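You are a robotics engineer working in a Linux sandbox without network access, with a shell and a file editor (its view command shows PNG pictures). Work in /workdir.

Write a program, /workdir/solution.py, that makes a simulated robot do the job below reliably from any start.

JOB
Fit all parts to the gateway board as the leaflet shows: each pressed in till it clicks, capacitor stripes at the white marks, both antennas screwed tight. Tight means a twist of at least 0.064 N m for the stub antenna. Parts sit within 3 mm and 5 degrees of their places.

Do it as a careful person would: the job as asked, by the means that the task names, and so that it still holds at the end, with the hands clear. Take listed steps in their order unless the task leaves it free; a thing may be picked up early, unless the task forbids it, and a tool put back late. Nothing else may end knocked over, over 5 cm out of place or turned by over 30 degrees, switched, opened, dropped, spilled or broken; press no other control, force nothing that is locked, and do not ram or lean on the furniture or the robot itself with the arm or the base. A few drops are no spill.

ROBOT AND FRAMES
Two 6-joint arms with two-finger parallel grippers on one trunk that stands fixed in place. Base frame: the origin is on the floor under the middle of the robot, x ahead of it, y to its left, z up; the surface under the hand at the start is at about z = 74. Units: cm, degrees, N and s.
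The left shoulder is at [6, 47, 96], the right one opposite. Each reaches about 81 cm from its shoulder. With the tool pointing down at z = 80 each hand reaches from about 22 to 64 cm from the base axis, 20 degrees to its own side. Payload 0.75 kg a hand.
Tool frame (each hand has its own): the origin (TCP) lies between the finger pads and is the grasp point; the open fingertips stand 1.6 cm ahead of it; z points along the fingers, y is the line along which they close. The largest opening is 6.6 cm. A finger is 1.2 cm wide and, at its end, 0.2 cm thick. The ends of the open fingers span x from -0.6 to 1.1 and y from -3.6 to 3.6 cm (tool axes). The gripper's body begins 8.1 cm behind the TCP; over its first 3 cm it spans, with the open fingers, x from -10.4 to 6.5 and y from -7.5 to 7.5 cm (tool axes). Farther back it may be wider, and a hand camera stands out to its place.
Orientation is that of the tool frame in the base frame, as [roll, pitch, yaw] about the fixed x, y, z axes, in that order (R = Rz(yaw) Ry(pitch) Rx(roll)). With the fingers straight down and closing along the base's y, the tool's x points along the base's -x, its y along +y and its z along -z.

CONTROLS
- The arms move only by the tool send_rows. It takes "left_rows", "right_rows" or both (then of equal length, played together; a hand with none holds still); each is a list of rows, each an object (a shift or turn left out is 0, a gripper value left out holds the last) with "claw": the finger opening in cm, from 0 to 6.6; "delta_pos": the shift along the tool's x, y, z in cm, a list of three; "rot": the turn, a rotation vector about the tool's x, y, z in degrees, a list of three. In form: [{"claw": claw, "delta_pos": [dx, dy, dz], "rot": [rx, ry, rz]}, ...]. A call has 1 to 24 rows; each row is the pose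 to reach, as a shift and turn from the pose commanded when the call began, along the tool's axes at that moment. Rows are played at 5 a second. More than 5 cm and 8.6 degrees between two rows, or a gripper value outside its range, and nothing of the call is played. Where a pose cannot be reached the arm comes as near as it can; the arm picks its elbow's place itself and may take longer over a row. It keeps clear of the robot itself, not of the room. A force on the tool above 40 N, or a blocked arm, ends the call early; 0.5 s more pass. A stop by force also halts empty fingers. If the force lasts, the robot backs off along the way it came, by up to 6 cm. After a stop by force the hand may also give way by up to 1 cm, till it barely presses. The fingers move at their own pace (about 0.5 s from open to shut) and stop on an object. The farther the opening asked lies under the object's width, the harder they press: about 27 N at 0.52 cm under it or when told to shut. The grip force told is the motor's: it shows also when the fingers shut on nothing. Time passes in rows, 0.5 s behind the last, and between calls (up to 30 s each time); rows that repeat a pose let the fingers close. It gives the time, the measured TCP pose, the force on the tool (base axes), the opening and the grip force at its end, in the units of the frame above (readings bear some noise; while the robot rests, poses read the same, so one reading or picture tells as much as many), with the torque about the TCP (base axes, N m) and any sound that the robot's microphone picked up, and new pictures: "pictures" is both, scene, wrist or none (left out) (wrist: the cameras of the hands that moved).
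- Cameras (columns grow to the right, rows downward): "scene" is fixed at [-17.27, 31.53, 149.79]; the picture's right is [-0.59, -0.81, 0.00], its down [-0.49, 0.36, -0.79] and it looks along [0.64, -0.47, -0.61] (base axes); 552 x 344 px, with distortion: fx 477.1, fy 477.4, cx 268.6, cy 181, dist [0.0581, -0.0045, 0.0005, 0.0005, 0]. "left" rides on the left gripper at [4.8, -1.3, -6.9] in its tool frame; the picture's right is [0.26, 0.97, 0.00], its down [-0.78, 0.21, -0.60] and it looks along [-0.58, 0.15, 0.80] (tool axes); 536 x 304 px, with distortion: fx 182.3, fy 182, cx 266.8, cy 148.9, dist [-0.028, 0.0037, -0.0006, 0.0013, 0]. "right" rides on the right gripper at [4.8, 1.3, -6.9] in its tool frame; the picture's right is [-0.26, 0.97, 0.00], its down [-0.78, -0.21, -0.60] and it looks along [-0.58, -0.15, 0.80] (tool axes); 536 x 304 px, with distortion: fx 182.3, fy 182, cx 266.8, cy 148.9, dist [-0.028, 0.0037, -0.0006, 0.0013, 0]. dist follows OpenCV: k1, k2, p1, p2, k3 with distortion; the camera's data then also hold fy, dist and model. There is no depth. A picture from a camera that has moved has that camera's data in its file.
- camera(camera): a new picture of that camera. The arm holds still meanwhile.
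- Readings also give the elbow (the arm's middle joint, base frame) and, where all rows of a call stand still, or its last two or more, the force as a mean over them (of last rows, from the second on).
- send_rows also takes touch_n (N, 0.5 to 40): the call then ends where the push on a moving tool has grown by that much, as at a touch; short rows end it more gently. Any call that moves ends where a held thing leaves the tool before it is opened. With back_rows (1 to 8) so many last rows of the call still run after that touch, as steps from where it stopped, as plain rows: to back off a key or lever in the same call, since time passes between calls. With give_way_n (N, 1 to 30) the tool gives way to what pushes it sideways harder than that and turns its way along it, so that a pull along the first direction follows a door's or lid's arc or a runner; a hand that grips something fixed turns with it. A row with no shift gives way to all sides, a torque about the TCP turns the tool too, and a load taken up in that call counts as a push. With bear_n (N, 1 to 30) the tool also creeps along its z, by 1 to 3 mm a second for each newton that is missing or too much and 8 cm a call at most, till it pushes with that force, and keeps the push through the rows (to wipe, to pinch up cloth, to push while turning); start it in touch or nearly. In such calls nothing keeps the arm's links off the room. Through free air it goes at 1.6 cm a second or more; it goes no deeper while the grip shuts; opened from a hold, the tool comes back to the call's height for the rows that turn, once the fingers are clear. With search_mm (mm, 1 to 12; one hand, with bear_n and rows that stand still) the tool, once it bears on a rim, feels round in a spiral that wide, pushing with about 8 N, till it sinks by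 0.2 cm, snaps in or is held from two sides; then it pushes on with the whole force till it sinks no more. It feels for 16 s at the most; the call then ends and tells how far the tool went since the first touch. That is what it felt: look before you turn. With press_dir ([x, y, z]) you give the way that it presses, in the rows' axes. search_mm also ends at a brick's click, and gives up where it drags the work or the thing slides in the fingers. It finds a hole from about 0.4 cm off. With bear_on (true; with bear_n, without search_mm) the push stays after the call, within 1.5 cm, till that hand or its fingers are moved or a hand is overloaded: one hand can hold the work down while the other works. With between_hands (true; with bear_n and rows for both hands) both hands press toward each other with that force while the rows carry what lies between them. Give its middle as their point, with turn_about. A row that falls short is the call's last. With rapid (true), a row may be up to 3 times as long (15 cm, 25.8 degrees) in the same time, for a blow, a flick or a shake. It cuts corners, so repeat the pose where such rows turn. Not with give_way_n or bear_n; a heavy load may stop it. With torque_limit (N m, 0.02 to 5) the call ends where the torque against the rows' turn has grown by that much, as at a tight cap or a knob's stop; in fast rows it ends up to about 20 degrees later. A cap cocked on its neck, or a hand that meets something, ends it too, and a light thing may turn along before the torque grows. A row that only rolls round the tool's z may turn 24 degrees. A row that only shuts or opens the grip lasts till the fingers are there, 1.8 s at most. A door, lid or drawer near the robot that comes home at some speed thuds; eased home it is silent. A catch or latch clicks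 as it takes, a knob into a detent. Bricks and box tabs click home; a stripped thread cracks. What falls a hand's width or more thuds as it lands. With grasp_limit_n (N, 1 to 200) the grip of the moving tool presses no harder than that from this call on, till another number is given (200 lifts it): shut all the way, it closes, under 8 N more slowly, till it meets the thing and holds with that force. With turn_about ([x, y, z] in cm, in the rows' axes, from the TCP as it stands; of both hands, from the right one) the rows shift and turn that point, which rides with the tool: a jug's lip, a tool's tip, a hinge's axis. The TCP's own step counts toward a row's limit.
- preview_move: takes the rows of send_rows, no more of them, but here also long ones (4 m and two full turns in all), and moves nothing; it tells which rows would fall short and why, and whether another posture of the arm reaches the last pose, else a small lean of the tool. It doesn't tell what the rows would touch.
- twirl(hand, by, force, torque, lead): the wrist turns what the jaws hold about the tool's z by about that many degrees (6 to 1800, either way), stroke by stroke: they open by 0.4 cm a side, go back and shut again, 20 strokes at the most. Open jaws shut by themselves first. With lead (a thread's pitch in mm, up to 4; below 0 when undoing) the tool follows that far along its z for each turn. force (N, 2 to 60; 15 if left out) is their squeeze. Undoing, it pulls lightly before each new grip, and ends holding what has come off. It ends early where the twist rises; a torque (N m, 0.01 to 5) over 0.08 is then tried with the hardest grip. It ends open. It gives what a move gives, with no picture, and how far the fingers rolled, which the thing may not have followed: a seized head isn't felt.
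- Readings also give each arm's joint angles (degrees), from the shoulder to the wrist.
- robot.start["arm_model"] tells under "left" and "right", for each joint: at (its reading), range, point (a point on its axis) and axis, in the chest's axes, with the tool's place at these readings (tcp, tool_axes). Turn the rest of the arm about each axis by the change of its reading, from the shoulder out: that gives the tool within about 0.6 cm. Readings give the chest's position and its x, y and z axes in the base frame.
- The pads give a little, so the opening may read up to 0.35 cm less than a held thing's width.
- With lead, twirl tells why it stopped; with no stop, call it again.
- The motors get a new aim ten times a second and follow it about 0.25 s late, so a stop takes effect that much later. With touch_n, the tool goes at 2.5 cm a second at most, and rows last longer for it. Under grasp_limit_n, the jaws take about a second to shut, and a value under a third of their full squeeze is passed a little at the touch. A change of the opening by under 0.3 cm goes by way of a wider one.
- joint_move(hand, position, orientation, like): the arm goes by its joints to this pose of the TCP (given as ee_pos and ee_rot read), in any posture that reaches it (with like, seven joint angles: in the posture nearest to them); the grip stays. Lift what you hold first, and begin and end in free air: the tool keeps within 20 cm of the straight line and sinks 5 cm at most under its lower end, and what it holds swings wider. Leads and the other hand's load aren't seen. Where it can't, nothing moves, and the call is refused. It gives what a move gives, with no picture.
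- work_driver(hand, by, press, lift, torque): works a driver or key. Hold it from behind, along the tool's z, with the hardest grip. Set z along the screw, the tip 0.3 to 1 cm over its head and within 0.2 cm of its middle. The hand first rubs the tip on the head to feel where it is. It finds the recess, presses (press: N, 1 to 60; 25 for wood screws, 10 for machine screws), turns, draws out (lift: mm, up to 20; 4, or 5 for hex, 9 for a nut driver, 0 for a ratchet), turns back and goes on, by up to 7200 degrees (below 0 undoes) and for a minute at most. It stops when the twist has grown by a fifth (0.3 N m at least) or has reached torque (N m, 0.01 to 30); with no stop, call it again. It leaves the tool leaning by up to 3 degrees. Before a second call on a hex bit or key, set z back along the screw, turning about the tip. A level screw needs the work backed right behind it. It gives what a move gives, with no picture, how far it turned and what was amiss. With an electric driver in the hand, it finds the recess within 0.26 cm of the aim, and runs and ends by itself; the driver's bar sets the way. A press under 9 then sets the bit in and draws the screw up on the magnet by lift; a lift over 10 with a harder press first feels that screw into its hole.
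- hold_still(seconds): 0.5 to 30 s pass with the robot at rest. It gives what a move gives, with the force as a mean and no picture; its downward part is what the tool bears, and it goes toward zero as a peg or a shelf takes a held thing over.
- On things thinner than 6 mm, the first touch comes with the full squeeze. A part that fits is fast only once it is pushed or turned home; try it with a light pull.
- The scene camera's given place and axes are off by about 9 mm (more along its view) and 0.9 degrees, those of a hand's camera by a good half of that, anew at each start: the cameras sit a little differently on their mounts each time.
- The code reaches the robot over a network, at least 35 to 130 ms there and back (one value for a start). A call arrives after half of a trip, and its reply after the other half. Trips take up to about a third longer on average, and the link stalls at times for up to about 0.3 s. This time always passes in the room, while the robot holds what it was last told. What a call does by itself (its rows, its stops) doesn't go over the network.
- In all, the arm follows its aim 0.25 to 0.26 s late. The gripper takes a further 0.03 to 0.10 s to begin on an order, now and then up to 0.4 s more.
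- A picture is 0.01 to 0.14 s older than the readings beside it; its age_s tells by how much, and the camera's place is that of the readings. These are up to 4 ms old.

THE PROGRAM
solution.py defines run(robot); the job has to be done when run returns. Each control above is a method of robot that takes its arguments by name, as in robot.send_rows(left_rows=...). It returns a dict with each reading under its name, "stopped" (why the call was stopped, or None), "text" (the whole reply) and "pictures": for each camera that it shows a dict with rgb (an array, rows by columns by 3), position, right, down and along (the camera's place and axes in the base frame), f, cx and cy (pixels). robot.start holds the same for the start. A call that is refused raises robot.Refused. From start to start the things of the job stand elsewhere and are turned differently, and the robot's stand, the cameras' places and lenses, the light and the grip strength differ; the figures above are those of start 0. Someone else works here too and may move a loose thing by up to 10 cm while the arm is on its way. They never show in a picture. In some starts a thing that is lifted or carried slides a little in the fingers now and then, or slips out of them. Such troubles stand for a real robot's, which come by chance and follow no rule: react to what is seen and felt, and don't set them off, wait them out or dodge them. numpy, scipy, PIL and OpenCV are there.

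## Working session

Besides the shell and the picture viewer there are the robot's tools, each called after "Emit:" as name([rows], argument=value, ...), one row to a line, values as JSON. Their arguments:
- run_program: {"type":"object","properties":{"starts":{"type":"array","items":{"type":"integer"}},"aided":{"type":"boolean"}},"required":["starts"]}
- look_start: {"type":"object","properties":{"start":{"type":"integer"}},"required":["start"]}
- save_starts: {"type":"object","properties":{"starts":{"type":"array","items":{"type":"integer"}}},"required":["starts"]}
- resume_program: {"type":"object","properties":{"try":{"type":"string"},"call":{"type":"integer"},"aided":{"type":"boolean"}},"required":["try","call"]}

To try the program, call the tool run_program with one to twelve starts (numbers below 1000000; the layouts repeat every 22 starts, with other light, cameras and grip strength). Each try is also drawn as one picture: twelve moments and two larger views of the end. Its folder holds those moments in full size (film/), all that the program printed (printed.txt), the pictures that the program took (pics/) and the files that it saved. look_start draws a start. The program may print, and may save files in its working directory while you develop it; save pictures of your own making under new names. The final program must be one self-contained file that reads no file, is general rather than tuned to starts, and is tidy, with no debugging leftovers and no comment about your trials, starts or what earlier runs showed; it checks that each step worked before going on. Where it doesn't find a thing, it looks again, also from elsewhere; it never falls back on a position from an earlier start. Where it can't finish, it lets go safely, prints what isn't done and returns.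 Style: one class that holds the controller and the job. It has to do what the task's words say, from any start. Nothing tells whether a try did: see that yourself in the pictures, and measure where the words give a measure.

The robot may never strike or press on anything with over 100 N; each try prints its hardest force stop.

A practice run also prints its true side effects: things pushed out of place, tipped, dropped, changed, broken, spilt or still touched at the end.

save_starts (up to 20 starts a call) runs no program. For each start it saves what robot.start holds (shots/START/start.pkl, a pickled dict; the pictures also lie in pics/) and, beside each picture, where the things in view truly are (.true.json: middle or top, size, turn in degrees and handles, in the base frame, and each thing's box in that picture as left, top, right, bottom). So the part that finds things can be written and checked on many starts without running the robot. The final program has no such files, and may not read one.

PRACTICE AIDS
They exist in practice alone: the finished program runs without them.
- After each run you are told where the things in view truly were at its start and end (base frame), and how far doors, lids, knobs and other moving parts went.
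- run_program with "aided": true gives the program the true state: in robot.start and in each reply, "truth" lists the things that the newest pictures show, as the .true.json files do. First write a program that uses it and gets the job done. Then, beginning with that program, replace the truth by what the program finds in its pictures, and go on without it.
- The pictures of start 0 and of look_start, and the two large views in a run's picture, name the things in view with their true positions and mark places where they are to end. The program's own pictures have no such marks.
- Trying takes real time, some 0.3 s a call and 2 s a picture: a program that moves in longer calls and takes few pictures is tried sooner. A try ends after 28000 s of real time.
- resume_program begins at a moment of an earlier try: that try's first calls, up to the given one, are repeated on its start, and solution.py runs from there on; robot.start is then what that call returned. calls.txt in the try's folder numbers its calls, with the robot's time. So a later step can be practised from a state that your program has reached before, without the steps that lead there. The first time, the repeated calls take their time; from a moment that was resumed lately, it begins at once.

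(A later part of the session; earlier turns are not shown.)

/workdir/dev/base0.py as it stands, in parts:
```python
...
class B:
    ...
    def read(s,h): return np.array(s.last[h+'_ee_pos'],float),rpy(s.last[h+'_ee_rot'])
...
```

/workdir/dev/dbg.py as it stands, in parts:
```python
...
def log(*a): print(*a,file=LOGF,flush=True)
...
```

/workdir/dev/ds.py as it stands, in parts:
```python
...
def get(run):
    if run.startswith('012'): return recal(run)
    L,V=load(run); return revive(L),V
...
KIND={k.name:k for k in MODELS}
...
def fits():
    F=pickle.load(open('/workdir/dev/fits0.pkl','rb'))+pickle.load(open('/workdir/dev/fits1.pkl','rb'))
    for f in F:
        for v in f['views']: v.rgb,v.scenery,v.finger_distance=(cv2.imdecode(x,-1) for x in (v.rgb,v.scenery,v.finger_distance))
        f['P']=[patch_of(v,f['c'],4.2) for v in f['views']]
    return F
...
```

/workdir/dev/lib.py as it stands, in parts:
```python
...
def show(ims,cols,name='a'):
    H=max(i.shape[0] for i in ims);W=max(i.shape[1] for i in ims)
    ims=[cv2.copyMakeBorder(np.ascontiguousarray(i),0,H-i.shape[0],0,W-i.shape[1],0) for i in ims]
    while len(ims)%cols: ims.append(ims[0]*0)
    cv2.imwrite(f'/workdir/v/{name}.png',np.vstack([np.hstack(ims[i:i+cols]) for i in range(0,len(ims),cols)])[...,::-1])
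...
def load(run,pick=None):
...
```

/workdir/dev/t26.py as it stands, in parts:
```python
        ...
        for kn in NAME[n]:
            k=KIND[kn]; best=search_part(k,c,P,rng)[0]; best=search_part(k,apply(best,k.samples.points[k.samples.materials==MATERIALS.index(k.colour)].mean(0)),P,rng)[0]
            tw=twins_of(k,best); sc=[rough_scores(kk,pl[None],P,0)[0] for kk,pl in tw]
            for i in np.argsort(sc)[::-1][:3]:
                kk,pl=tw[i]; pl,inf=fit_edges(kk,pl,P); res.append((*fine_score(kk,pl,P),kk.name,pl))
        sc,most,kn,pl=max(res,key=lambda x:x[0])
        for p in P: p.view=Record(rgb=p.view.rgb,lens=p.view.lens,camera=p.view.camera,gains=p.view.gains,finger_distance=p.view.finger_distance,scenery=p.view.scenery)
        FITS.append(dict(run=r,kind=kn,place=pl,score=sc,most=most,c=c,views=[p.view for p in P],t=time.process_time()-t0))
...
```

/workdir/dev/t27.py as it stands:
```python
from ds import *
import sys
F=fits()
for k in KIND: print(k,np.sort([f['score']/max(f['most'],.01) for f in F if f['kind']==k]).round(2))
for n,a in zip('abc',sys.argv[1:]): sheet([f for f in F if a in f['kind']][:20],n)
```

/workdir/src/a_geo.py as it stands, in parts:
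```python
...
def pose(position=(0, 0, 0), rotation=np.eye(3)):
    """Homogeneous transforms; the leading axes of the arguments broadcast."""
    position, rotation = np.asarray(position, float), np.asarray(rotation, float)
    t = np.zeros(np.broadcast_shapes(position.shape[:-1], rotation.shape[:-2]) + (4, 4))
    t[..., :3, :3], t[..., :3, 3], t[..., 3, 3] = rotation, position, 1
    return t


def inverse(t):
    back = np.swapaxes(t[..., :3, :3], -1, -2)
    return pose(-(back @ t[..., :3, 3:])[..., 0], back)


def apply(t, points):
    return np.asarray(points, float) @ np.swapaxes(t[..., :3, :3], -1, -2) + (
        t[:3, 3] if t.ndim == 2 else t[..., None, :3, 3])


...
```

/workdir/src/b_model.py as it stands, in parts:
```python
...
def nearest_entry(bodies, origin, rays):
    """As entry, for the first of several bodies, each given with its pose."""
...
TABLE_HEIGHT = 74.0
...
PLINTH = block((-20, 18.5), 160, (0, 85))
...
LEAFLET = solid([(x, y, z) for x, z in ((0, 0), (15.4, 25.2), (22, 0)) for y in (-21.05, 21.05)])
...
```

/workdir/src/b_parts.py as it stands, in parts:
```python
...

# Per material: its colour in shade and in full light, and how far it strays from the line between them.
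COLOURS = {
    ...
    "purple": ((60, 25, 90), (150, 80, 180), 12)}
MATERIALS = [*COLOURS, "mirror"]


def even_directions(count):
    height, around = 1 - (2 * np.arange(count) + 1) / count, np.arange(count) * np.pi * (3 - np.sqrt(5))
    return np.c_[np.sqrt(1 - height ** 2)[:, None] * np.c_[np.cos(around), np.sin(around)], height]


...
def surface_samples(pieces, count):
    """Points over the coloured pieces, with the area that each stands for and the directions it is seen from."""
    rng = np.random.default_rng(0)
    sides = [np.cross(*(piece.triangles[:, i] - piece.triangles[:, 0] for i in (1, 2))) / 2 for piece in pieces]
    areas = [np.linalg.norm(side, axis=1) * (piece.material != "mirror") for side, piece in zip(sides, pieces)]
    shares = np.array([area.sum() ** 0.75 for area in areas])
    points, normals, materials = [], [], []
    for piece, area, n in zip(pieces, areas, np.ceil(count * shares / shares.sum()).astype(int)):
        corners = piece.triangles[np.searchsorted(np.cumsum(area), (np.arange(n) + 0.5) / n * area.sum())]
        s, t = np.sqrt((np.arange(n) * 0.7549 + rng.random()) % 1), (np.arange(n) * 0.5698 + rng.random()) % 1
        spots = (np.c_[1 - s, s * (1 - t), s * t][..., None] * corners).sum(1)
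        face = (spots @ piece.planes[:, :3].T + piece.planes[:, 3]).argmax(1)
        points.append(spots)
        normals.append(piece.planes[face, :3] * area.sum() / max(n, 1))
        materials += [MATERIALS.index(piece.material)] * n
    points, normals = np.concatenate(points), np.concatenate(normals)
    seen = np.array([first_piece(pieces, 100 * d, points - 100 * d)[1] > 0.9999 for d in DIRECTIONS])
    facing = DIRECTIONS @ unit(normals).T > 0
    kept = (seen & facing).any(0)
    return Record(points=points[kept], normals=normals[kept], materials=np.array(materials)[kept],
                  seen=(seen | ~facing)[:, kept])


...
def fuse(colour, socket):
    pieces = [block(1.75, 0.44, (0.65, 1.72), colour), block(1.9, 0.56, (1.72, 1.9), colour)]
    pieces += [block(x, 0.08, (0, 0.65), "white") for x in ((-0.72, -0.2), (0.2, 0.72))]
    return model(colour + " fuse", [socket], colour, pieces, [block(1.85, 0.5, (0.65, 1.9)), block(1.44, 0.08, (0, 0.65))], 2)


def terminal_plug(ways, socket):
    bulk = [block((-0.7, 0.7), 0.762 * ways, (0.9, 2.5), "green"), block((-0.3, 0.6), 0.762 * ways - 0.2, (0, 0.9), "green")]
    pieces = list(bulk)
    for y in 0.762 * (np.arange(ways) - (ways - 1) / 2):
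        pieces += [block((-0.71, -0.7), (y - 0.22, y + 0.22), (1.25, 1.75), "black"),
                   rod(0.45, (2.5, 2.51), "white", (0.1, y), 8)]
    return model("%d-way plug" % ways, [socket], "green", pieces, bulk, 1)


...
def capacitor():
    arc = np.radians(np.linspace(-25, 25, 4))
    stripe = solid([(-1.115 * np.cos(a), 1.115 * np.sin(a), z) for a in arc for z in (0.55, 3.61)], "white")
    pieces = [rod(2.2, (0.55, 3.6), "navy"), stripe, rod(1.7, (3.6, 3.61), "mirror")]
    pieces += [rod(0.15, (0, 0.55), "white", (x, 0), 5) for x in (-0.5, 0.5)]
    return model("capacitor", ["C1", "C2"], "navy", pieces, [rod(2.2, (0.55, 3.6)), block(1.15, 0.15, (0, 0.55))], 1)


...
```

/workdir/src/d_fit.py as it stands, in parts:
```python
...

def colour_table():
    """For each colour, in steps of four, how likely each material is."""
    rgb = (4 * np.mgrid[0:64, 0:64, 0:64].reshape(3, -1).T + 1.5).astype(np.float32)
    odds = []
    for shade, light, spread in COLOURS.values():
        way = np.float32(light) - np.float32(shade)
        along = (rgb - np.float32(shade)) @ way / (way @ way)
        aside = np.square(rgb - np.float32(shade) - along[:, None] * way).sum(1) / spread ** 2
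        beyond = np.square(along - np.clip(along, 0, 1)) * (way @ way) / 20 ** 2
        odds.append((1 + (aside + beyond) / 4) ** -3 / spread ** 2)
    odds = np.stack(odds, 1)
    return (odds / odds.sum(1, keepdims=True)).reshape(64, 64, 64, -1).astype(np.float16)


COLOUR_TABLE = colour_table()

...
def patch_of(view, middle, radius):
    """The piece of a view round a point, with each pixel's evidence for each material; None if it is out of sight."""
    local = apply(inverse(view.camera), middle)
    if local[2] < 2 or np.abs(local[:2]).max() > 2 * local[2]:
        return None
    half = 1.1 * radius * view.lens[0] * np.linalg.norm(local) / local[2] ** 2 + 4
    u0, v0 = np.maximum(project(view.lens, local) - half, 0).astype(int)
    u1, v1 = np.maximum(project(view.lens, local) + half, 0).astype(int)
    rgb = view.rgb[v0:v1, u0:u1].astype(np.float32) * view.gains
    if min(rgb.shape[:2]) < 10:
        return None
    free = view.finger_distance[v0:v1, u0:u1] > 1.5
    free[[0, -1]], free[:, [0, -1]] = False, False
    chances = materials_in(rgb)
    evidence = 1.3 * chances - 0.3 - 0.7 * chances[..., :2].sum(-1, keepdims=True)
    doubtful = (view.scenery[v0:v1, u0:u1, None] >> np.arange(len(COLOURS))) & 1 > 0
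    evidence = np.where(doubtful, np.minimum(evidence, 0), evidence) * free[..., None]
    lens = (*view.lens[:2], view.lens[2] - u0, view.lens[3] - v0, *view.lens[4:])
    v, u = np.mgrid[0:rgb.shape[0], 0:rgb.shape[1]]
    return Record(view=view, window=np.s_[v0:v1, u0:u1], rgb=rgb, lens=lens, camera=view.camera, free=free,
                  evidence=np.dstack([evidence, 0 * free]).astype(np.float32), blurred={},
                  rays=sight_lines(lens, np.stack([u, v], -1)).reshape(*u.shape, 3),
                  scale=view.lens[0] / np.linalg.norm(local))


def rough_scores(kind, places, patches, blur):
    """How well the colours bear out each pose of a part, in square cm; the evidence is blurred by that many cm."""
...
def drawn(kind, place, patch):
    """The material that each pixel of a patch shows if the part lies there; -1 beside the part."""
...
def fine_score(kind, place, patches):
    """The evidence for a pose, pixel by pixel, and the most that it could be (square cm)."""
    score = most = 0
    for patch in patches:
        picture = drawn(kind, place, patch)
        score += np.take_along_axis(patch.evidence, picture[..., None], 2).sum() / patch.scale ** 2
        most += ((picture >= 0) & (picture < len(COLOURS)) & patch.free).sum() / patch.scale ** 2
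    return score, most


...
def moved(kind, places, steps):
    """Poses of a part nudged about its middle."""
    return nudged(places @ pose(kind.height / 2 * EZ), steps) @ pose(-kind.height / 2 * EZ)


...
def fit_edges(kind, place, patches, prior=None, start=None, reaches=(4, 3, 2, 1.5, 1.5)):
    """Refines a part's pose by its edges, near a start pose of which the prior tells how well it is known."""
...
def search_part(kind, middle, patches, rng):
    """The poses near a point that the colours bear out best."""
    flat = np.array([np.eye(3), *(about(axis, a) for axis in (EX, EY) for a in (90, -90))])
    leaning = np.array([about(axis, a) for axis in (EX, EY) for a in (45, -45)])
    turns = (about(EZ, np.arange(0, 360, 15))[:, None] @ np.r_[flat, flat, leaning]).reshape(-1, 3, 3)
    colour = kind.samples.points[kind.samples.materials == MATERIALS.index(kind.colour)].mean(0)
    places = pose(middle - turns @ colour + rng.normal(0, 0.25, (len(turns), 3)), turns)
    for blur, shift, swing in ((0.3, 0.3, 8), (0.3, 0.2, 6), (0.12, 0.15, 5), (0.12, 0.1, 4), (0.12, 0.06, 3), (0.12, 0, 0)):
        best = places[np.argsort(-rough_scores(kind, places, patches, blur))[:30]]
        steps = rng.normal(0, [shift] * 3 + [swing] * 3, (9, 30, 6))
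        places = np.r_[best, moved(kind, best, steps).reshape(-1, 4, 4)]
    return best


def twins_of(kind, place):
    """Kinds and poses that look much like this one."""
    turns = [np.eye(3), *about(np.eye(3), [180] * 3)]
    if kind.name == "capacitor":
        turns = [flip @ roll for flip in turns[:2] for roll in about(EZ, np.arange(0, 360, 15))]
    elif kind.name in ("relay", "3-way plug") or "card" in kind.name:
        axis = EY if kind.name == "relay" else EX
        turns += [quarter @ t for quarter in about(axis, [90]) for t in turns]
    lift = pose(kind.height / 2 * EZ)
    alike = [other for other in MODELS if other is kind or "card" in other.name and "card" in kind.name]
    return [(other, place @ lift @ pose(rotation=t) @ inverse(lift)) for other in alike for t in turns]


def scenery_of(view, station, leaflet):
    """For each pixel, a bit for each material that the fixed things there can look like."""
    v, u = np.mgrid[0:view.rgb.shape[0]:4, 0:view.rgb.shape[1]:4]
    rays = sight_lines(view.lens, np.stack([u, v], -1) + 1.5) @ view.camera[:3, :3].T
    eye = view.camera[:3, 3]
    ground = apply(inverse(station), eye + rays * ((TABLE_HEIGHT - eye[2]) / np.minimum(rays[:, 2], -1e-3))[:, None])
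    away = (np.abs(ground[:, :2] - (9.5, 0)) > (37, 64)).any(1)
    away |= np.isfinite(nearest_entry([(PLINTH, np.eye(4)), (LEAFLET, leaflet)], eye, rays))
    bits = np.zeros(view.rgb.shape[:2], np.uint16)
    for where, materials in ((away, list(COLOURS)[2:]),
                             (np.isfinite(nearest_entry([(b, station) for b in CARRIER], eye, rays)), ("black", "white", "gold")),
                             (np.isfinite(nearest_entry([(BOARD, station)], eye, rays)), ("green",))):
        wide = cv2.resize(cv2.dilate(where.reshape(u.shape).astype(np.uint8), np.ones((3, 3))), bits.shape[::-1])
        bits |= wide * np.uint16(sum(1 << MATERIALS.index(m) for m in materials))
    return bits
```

View /workdir/v/a.png

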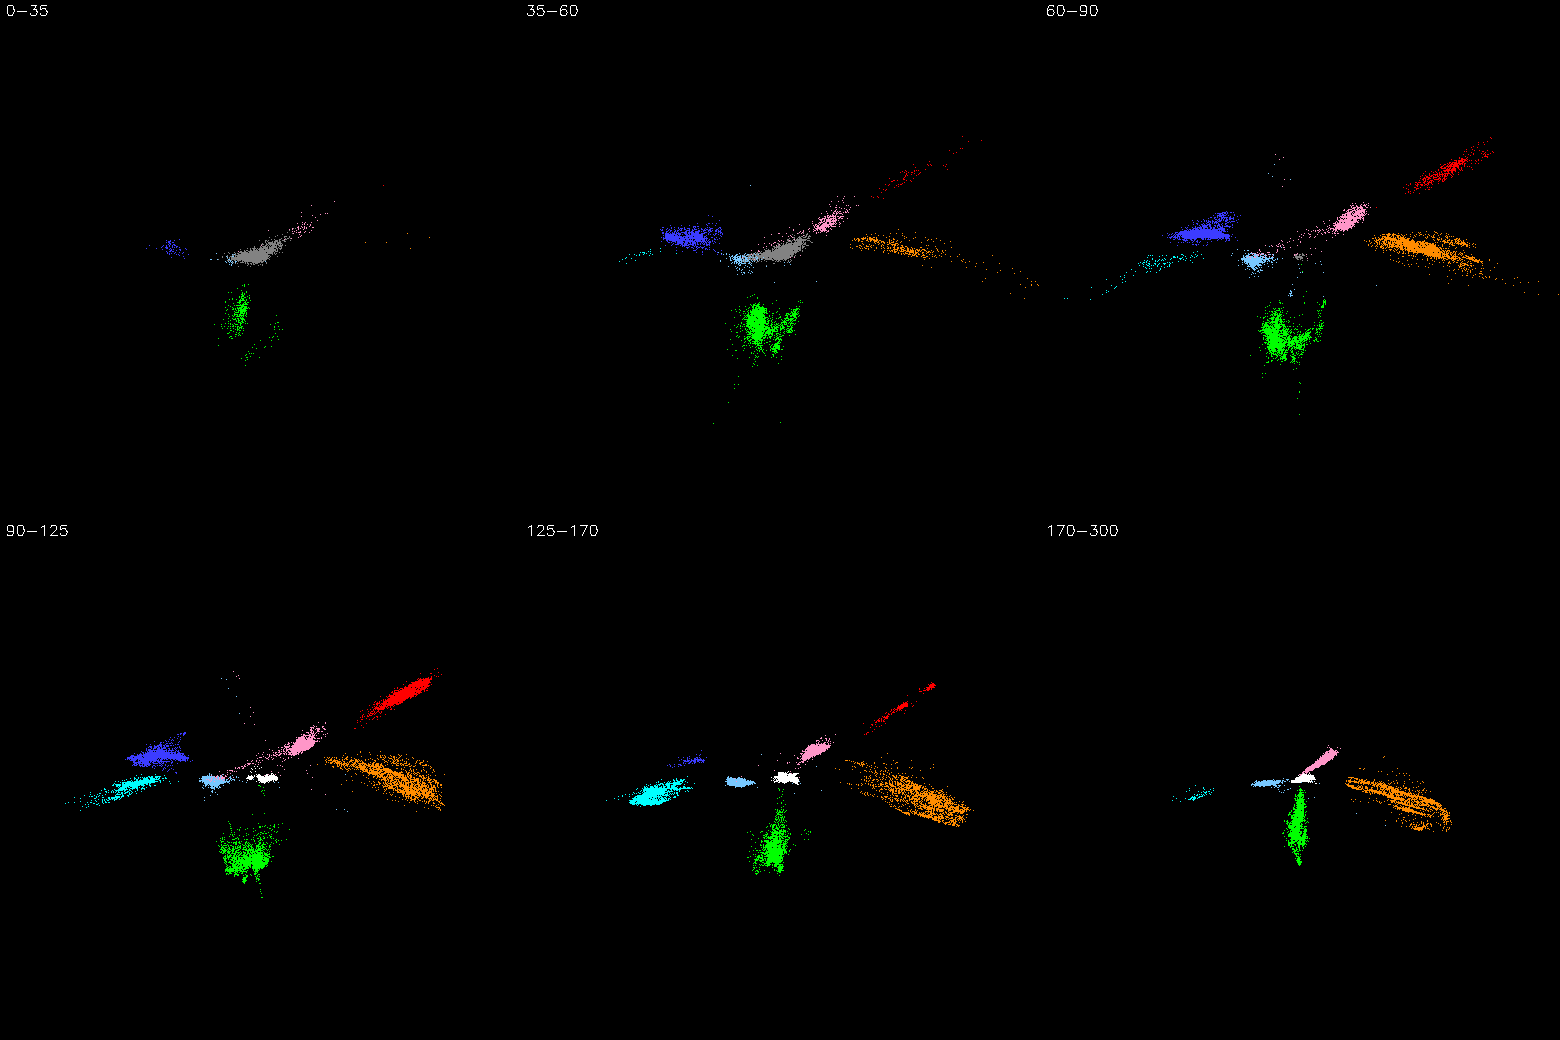

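```bash
cd /workdir; python - <<'E'
import re
s=open('src/b_parts.py').read()
a=s.index('# Per material: its colour'); b=s.index('def even_directions')
s=s[:a]+'''# Clouds of each material's colours in (warmth, tint, lightness): the middle, and the spread's triangular root.
COLOURS = ()
MATERIALS = ["mat", "tray", "orange", "red", "blue", "navy", "green", "white", "black", "gold", "purple", "mirror"]
MIRRORING = MATERIALS.index("mirror")


'''+s[b:]
open('src/b_parts.py','w').write(s)
s=open('src/d_fit.py').read()
a=s.index('def colour_table'); b=s.index('COLOUR_TABLE = ')
s=s[:a]+'''def tones(rgb):
    """Warmth, tint and lightness of colours."""
    return np.log(rgb + 25) @ np.array([[70, 0, -70], [41, -82, 41], [33, 33, 33]]).T - (0, 0, 400)


def colour_table():
    """For each colour, in steps of four, how likely each material is."""
    tone = tones(4 * np.mgrid[0:64, 0:64, 0:64].reshape(3, -1).T + 1.5)
    odds = np.zeros((len(tone), MIRRORING), np.float32)
    for material, middle, (a, b, c, d, e, f) in COLOURS:
        far = np.square((tone - middle) @ np.linalg.inv([[a, b, d], [0, c, e], [0, 0, f]])).sum(1)
        odds[:, MATERIALS.index(material)] += (1 + far / 8) ** -5.5 / (a * c * f) * (4 if material in ("mat", "tray") else 1)
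    return (odds / (odds.sum(1, keepdims=True) + 1e-30)).reshape(64, 64, 64, -1).astype(np.float16)


'''+s[b:]
s=s.replace('np.arange(len(COLOURS))','np.arange(MIRRORING)').replace('picture < len(COLOURS)','picture < MIRRORING').replace('list(COLOURS)[2:]','MATERIALS[2:]')
open('src/d_fit.py','w').write(s)
E
cat > dev/learn.py <<'E'
from lib import *
import sys,re
S=pickle.load(open(sys.argv[1],'rb')); rng=np.random.default_rng(0)
S.setdefault('gold',np.array([[70,60,15],[240,220,130],[150,130,50],[110,105,45],[200,180,100]])[rng.integers(0,5,500)]+rng.normal(0,7,(500,3)))
S.setdefault('purple',np.array([[60,25,90],[150,80,180],[100,50,140]])[rng.integers(0,3,500)]+rng.normal(0,5,(500,3)))
K=dict(mat=3,tray=3,orange=2,green=2,white=2); rows=[]
for m in MATERIALS[:-1]:
    x=tones(np.maximum(S[m][rng.permutation(len(S[m]))[:20000]],0)); k=K.get(m,1)
    # even out over lightness
    h,e=np.histogram(x[:,2],12); w0=1/np.maximum(h[np.clip(np.digitize(x[:,2],e)-1,0,11)],len(x)/60)**.8
    q=np.linspace(*np.percentile(x[:,2],[.3,99.7]),k+1); R=np.eye(k)[np.clip(np.digitize(x[:,2],q)-1,0,k-1)]; far=np.zeros((len(x),k))
    for it in range(6):
        mus=[];cs=[];ll=[]
        for j in range(k):
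            w=R[:,j]*w0*(far[:,j]<16); mu=w@x/w.sum(); c=((x-mu).T*w)@(x-mu)/w.sum()+np.diag([1.5,1,5])**2; mus.append(mu); cs.append(c)
            far[:,j]=np.square((x-mu)@np.linalg.inv(np.linalg.cholesky(c)).T).sum(1); ll.append(-far[:,j]/2-.5*np.log(np.linalg.det(c)))
        ll=np.array(ll).T; R=np.exp(ll-ll.max(1,keepdims=True)); R/=R.sum(1,keepdims=True)
    for mu,c in zip(mus,cs):
        Lc=np.linalg.cholesky(c); rows.append('("%s", (%d, %d, %d), (%s))'%(m,*mu.round(),', '.join('%.1f'%v for v in Lc[np.tril_indices(3)])))
txt='COLOURS = (\n'+',\n'.join('    '+r for r in rows)+')\n'
s=open('../src/b_parts.py').read(); s=s[:s.index('COLOURS = (')]+txt+s[s.index('MATERIALS = ['):]; open('../src/b_parts.py','w').write(s); print(txt)
E
cd dev; python learn.py cols0.pkl 2>&1 | grep -v Warn;  (python t26.py 0 & python t26.py 1; wait); python t27.py plug fuse relay
```

```text
COLOURS = (
    ("mat", (-22, -1, 71), (3.6, 0.1, 1.8, -7.6, -4.8, 23.7)),
    ("mat", (-22, -1, 101), (3.0, -0.3, 1.3, 7.6, -3.2, 13.4)),
    ("mat", (-15, -2, 132), (3.7, -0.0, 1.2, 7.7, -1.0, 9.4)),
    ("tray", (20, 18, 53), (9.9, 4.2, 2.7, -3.9, 2.6, 24.5)),
    ("tray", (19, 16, 101), (3.5, 1.3, 1.8, -9.6, -5.2, 12.7)),
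    ("tray", (10, 9, 138), (4.1, 2.4, 1.7, -7.2, -3.8, 8.8)),
    ("orange", (63, 5, 58), (12.7, -2.8, 3.6, 0.5, -5.3, 18.2)),
    ("orange", (62, -9, 108), (17.5, -3.3, 5.4, -14.1, -7.4, 8.5)),
    ("red", (70, 43, 61), (10.0, 5.5, 2.5, -7.5, -8.9, 20.1)),
    ("blue", (-64, -5, 85), (9.1, 1.1, 4.3, 11.9, -18.5, 12.6)),
    ("navy", (-47, 12, 54), (6.8, 0.3, 2.9, -3.1, 3.4, 24.9)),
    ("green", (-9, -36, 44), (6.4, -0.2, 6.8, -2.7, -14.7, 22.5)),
    ("green", (-2, -33, 108), (3.3, 2.4, 9.7, 3.6, 13.0, 12.6)),
    ("white", (4, 1, 110), (2.9, -0.1, 1.4, -2.4, 0.5, 14.4)),
    ("white", (2, 0, 141), (2.5, 0.3, 1.2, -1.1, -2.0, 12.7)),
    ("black", (-1, 3, -6), (5.4, 1.5, 2.1, 3.4, 4.9, 24.2)),
    ("gold", (51, -22, 72), (13.4, -5.3, 6.6, -27.6, 7.7, 29.6)),
    ("purple", (-18, 53, 62), (6.2, -1.5, 7.7, 18.0, -7.6, 21.0)))

0.43227742969863
0.4805102814133331
medium can [0.32 0.54 0.59 0.75 0.78 0.79 0.84 0.91]
small can [0.47 0.5  0.54 0.61 0.84 0.92 0.94 0.94]
long can [0.52 0.58 0.8  0.84 0.87 0.9  0.94 0.95]
heat sink [-0.04  0.04  0.07  0.08  0.16  0.19  0.23  0.3   0.39  0.41  0.47  0.58  0.59  0.64  0.7   0.72]
red fuse [-0.79  0.15  0.15  0.24  0.26  0.51  0.54  0.56  0.62]
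blue fuse [0.38 0.4  0.43 0.51 0.53 0.74 0.77]
3-way plug [0.29 0.38 0.56 0.67 0.77 0.77 0.81 0.85]
4-way plug [-0.12  0.5   0.53  0.56  0.77  0.81  0.84  0.94]
5-way plug [0.23 0.48 0.48 0.52 0.77 0.81 0.82 0.85]
relay [0.2  0.25 0.27 0.28 0.28 0.29 0.36 0.38 0.38 0.38 0.39 0.45 0.52 0.53 0.56 0.57 0.67 0.69 0.72 0.74 0.75 0.75 0.76 0.8 ]
capacitor [-0.44 -0.25 -0.01  0.15  0.22  0.26  0.27  0.27  0.27  0.37  0.43  0.54  0.59  0.63  0.63  0.69]
orange radio card [0.37 0.4  0.45 0.45 0.46]
purple radio card [-0.04  0.36  0.41  0.42  0.46  0.82  0.84]
antenna [-0.31 -0.16  0.    0.02  0.06  0.12  0.16  0.17  0.2   0.21  0.22  0.24  0.27  0.28  0.34  0.59]
```

View /workdir/v/c.png

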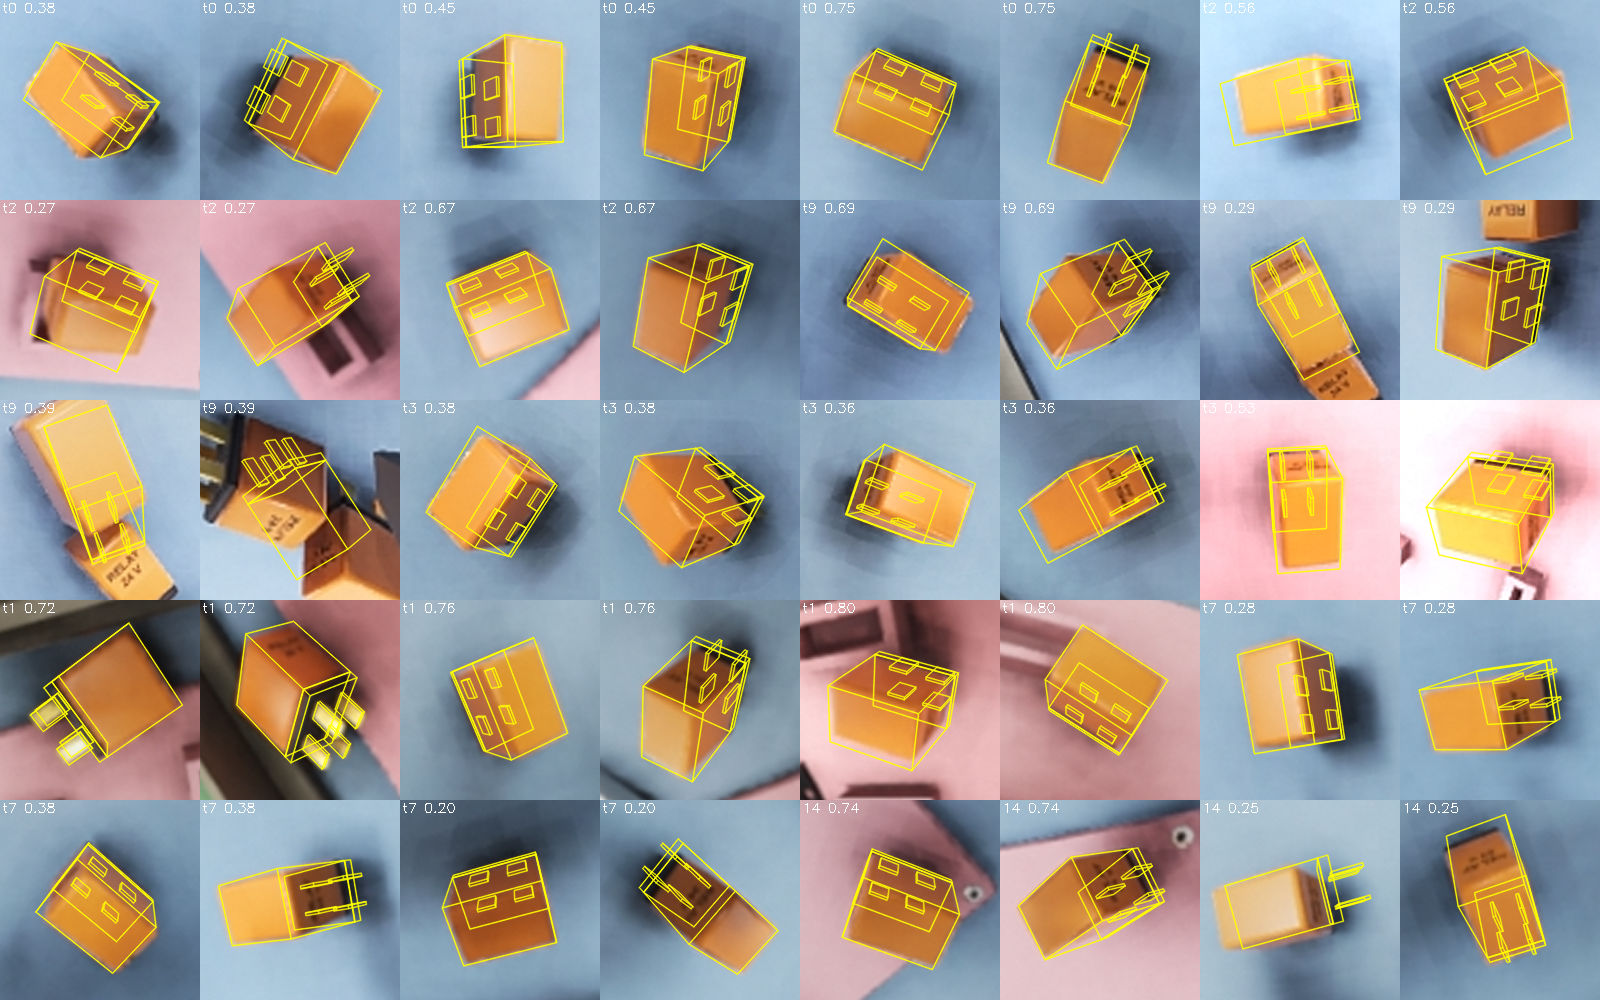

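```bash
cd /workdir/dev; cat > t30.py <<'E'
from ds import *
import sys
F=fits(); F=sorted([f for f in F if any(a in f['kind'] for a in sys.argv[1:])],key=lambda f:f['score']/f['most'])[:10]; ims=[]
for f in F:
    k=KIND[f['kind']]
    for p in (f['P']*2)[:2]:
        e=p.evidence[...,MATERIALS.index(k.colour)]; d=drawn(k,f['place'],p)
        ims+=[cv2.resize(np.clip(p.rgb,0,255).astype(np.uint8),(200,200)),cv2.resize(np.dstack([127+127*e,127+127*e,255*(d>=0)]).astype(np.uint8),(200,200))]
show(ims,8)
E
python t30.py relay capa
```

```text
(no output)
```

View /workdir/v/a.png

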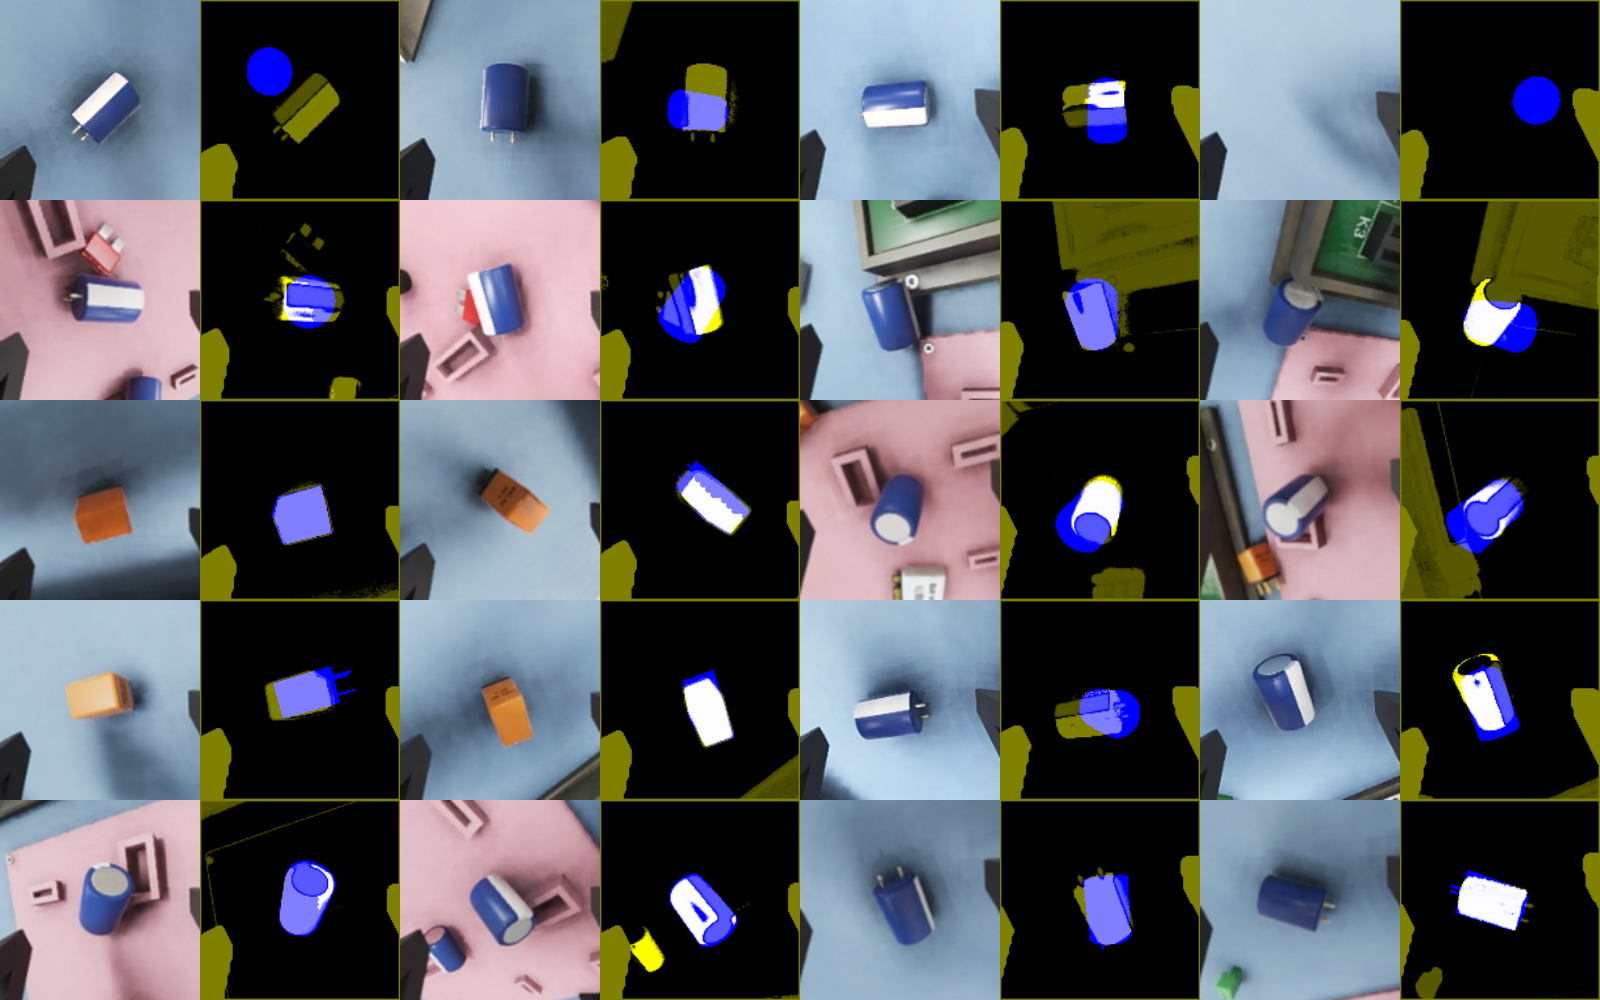

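```bash
cd /workdir; python - <<'E'
s=open('src/d_fit.py').read()
s=s.replace('''    ground = apply(inverse(station), eye + rays * ((TABLE_HEIGHT - eye[2]) / np.minimum(rays[:, 2], -1e-3))[:, None])
    away = (np.abs(ground[:, :2] - (9.5, 0)) > (37, 64)).any(1)
    away |= np.isfinite(nearest_entry([(PLINTH, np.eye(4)), (LEAFLET, leaflet)], eye, rays))
''','''    depth = (TABLE_HEIGHT - eye[2]) / np.minimum(rays[:, 2], -1e-3)
    away = (np.abs(apply(inverse(station), eye + rays * depth[:, None])[:, :2] - (9.5, 0)) > (37, 64)).any(1)
    away |= nearest_entry([(PLINTH, np.eye(4)), (LEAFLET, leaflet)], eye, rays) < depth
''')
open('src/d_fit.py','w').write(s)
E
cd dev; (python t26.py 0 & python t26.py 1; wait); python t27.py plug capac relay
```

```text
0.3895007618400004
0.4089494694246574
medium can [0.68 0.77 0.78 0.82 0.82 0.82 0.85 0.94]
small can [0.78 0.81 0.81 0.9  0.9  0.93 0.94 0.95]
long can [0.85 0.85 0.86 0.87 0.87 0.92 0.94 0.95]
heat sink [0.26 0.32 0.39 0.39 0.4  0.43 0.44 0.46 0.47 0.56 0.57 0.59 0.61 0.61 0.62 0.64]
red fuse [0.18 0.28 0.43 0.51 0.52 0.52 0.61 0.66]
blue fuse [0.15 0.47 0.48 0.48 0.53 0.71 0.76 0.76]
3-way plug [0.58 0.74 0.75 0.76 0.79 0.79 0.82 0.92]
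4-way plug [0.51 0.69 0.74 0.74 0.81 0.81 0.85 0.93]
5-way plug [0.77 0.8  0.81 0.81 0.82 0.82 0.85 0.95]
relay [0.46 0.56 0.56 0.59 0.61 0.64 0.68 0.68 0.68 0.68 0.69 0.7  0.71 0.71 0.72 0.73 0.74 0.74 0.75 0.76 0.79 0.8  0.8  0.84]
capacitor [-0.43 -0.27  0.02  0.23  0.38  0.38  0.49  0.55  0.55  0.6   0.62  0.62  0.62  0.64  0.64  0.67]
orange radio card [0.58 0.64 0.64 0.66 0.66 0.72 0.79]
purple radio card [0.46 0.67 0.7  0.81 0.84]
antenna [-0.37  0.1   0.17  0.21  0.26  0.28  0.35  0.37  0.37  0.4   0.42  0.43  0.43  0.43  0.47  0.59]
```

View /workdir/v/b.png

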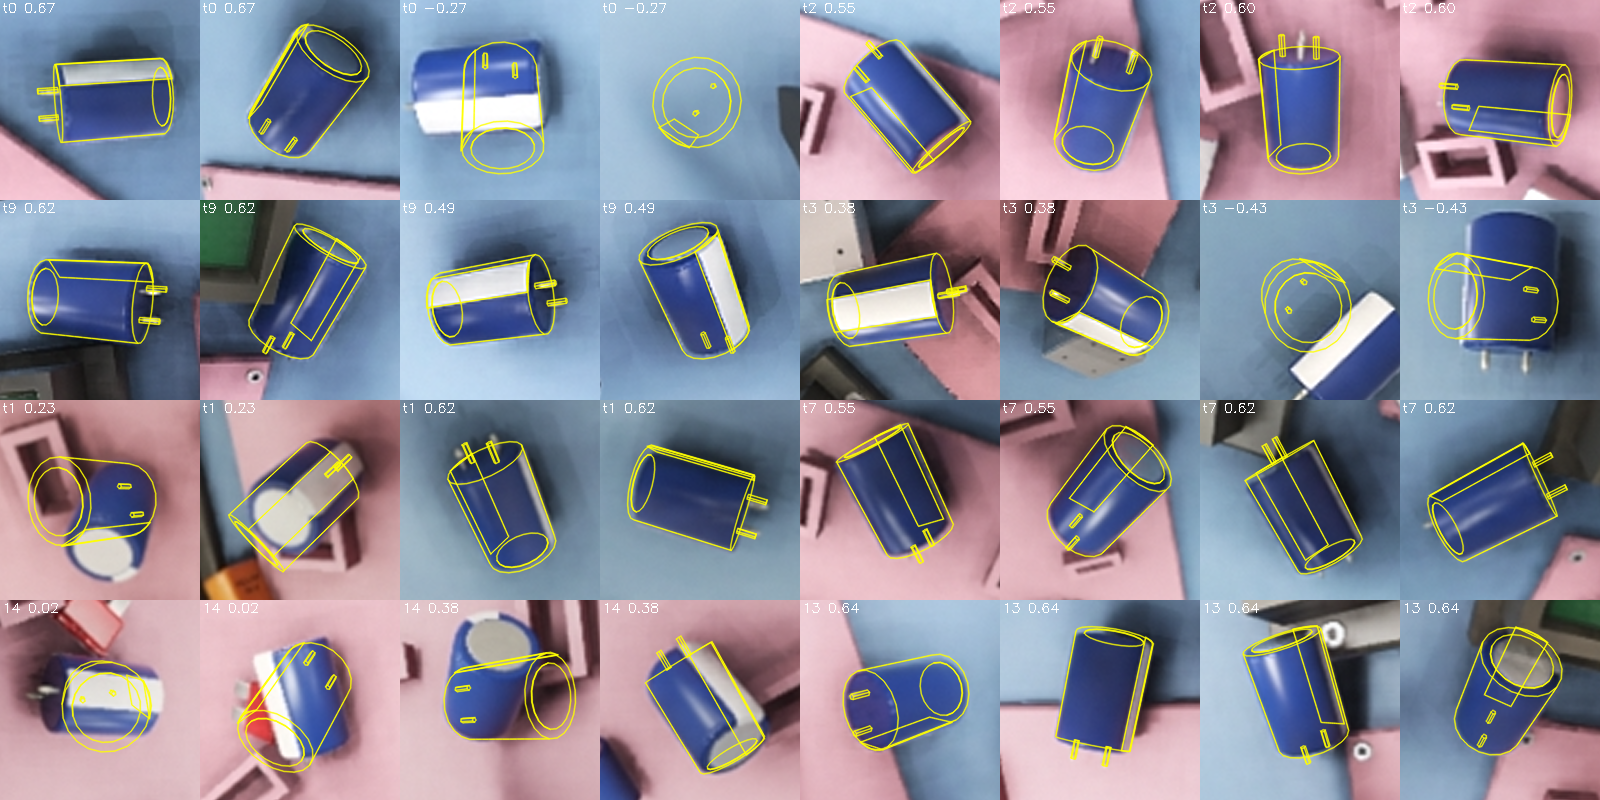

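```bash
cd /workdir; python - <<'E'
s=open('src/b_parts.py').read()
s=s.replace('''"purple", "mirror"]
MIRRORING = MATERIALS.index("mirror")
''','''"purple", "pale", "mirror"]
PLAIN = MATERIALS.index("pale")
# How much each colour speaks for a material other than its own: "pale" and "mirror" take on their surroundings.
LIKENESS = {"pale": dict(white=1, mat=-0.3, tray=-0.3, navy=-1), "mirror": dict(white=0.2, mat=0, tray=0, navy=-0.7),
            "gold": dict(white=0.2, black=0.1, green=0.3, orange=0), "white": dict(navy=-1),
            "navy": dict(blue=0.3, black=0, purple=0.3, white=-0.5), "blue": dict(navy=0.3, white=0),
            "red": dict(white=0, orange=0), "orange": dict(gold=0.3, red=0.3, white=-0.2), "purple": dict(navy=0.3),
            "black": dict(green=-0.6), "green": dict(black=-0.2, gold=0)}
EVIDENCE = np.array([[LIKENESS.get(material, {}).get(seen, 1 if seen == material else -1 if k < 2 else -0.4)
                      for material in MATERIALS] + [0] for k, seen in enumerate(MATERIALS[:PLAIN])], np.float32)
''')
s=s.replace('''(0.55, 3.61)], "white")''','''(0.55, 3.61)], "pale")''').replace('(0, 0.55), "white"','(0, 0.55), "pale"').replace('(0, 0.65), "white"','(0, 0.65), "pale"').replace('(2.5, 2.51), "white"','(2.5, 2.51), "pale"')
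s=s.replace('''np.linalg.norm(side, axis=1) * (piece.material != "mirror") for side, piece in zip(sides, pieces)]''','''np.linalg.norm(side, axis=1) for side in sides]''').replace('over the coloured pieces','over the pieces')
open('src/b_parts.py','w').write(s)
s=open('src/d_fit.py').read()
s=s.replace('''    evidence = 1.3 * chances - 0.3 - 0.7 * chances[..., :2].sum(-1, keepdims=True)
    doubtful = (view.scenery[v0:v1, u0:u1, None] >> np.arange(MIRRORING)) & 1 > 0
    evidence = np.where(doubtful, np.minimum(evidence, 0), evidence) * free[..., None]
''','''    doubtful = chances * ((view.scenery[v0:v1, u0:u1, None] >> np.arange(PLAIN)) & 1)
    evidence = ((chances - doubtful) @ EVIDENCE + doubtful @ np.where(EVIDENCE > 0, 0, 2 * EVIDENCE).clip(-1)) * free[..., None]
''').replace('np.dstack([evidence, 0 * free]).astype','evidence.astype').replace('(len(tone), MIRRORING)','(len(tone), PLAIN)').replace('picture < MIRRORING','picture <= PLAIN').replace('MATERIALS[2:]','MATERIALS[2:PLAIN]')
a=s.index('    places = pose(middle - turns'); b=s.index('def twins_of')
s=s[:a]+'''    places = pose(middle - turns @ colour, turns)
    for blur, shift, swing, tries, kept in ((0.3, 0.45, 4, 3, 70), (0.3, 0.25, 8, 8, 40), (0.3, 0.15, 7, 9, 20),
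                                            (0.12, 0.12, 5, 15, 12), (0.12, 0.08, 4, 20, 6), (0.12, 0.05, 2.5, 25, 4)):
        steps = rng.normal(0, [shift] * 3 + [swing] * 3, (tries, len(places), 6))
        trials = np.r_[[places], moved(kind, places, steps)]
        scores = rough_scores(kind, trials.reshape(-1, 4, 4), patches, blur).reshape(tries + 1, -1)
        best = np.argsort(-scores.max(0))[:kept]
        places = trials[scores.argmax(0)[best], best]
    return places


'''+s[b:]
s=s.replace('np.r_[flat, flat, leaning]','np.r_[flat[:1], flat, leaning]')
s+='''

def polish(kind, place, patches):
    """The kind and pose, among this one and its look-alikes, that fits best once its edges are fitted."""
    twins = twins_of(kind, fit_edges(kind, place, patches, reaches=(4, 3, 2))[0])
    rough = [rough_scores(other, spot[None], patches, 0)[0] for other, spot in twins]
    fits = []
    for other, spot in (twins[i] for i in np.argsort(rough)[::-1][:3]):
        spot, information = fit_edges(other, spot, patches, reaches=(3, 2, 1.5))
        score, most = fine_score(other, spot, patches)
        fits.append(Record(kind=other, place=spot, information=information, score=score, most=most))
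    return max(fits, key=lambda fit: fit.score)
'''
open('src/d_fit.py','w').write(s)
s=open('dev/t26.py').read()
a=s.index("            k=KIND[kn]; best"); b=s.index("        for p in P: p.view")
s=s[:a]+'''            k=KIND[kn]; best=search_part(k,c,P,rng)
            res+=[polish(k,pl,P) for pl in best[:2]]
        f=max(res,key=lambda f:f.score); sc,most,kn,pl=f.score,f.most,f.kind.name,f.place
'''+s[b:]
open('dev/t26.py','w').write(s)
E
sed -i 's/MATERIALS\[:-1\]/MATERIALS[:PLAIN]/' dev/learn.py
cd dev; (python t26.py 0 & python t26.py 1; wait); python t27.py sink fuse card
```

```text
0.5290557036133332
0.5270133894520548
medium can [0.68 0.77 0.8  0.81 0.82 0.82 0.86 0.94]
small can [0.78 0.81 0.82 0.9  0.92 0.93 0.95 0.95]
long can [0.85 0.86 0.87 0.87 0.88 0.92 0.95 0.95]
heat sink [0.32 0.37 0.38 0.39 0.39 0.39 0.42 0.43 0.44 0.5  0.5  0.56 0.58 0.67 0.7  0.7 ]
red fuse [0.26 0.32 0.39 0.48 0.56 0.57 0.64 0.69]
blue fuse [0.23 0.47 0.47 0.48 0.57 0.77 0.8  0.81]
3-way plug [0.62 0.73 0.76 0.76 0.76 0.8  0.82 0.96]
4-way plug [0.53 0.71 0.73 0.76 0.78 0.84 0.85 0.94]
5-way plug [0.76 0.78 0.79 0.79 0.8  0.82 0.84 0.95]
relay [0.48 0.59 0.59 0.64 0.66 0.66 0.67 0.68 0.7  0.7  0.71 0.72 0.72 0.73 0.74 0.75 0.75 0.78 0.78 0.78 0.79 0.8  0.82 0.84]
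capacitor [-0.43 -0.36  0.38  0.39  0.42  0.42  0.45  0.48  0.55  0.63  0.65  0.65  0.66  0.66  0.66  0.71]
orange radio card [0.03 0.64 0.65 0.67 0.68 0.68 0.73 0.8 ]
purple radio card [0.48 0.71 0.82 0.86]
antenna [-0.25  0.09  0.19  0.2   0.22  0.35  0.37  0.39  0.39  0.42  0.43  0.43  0.43  0.48  0.5   0.58]
```

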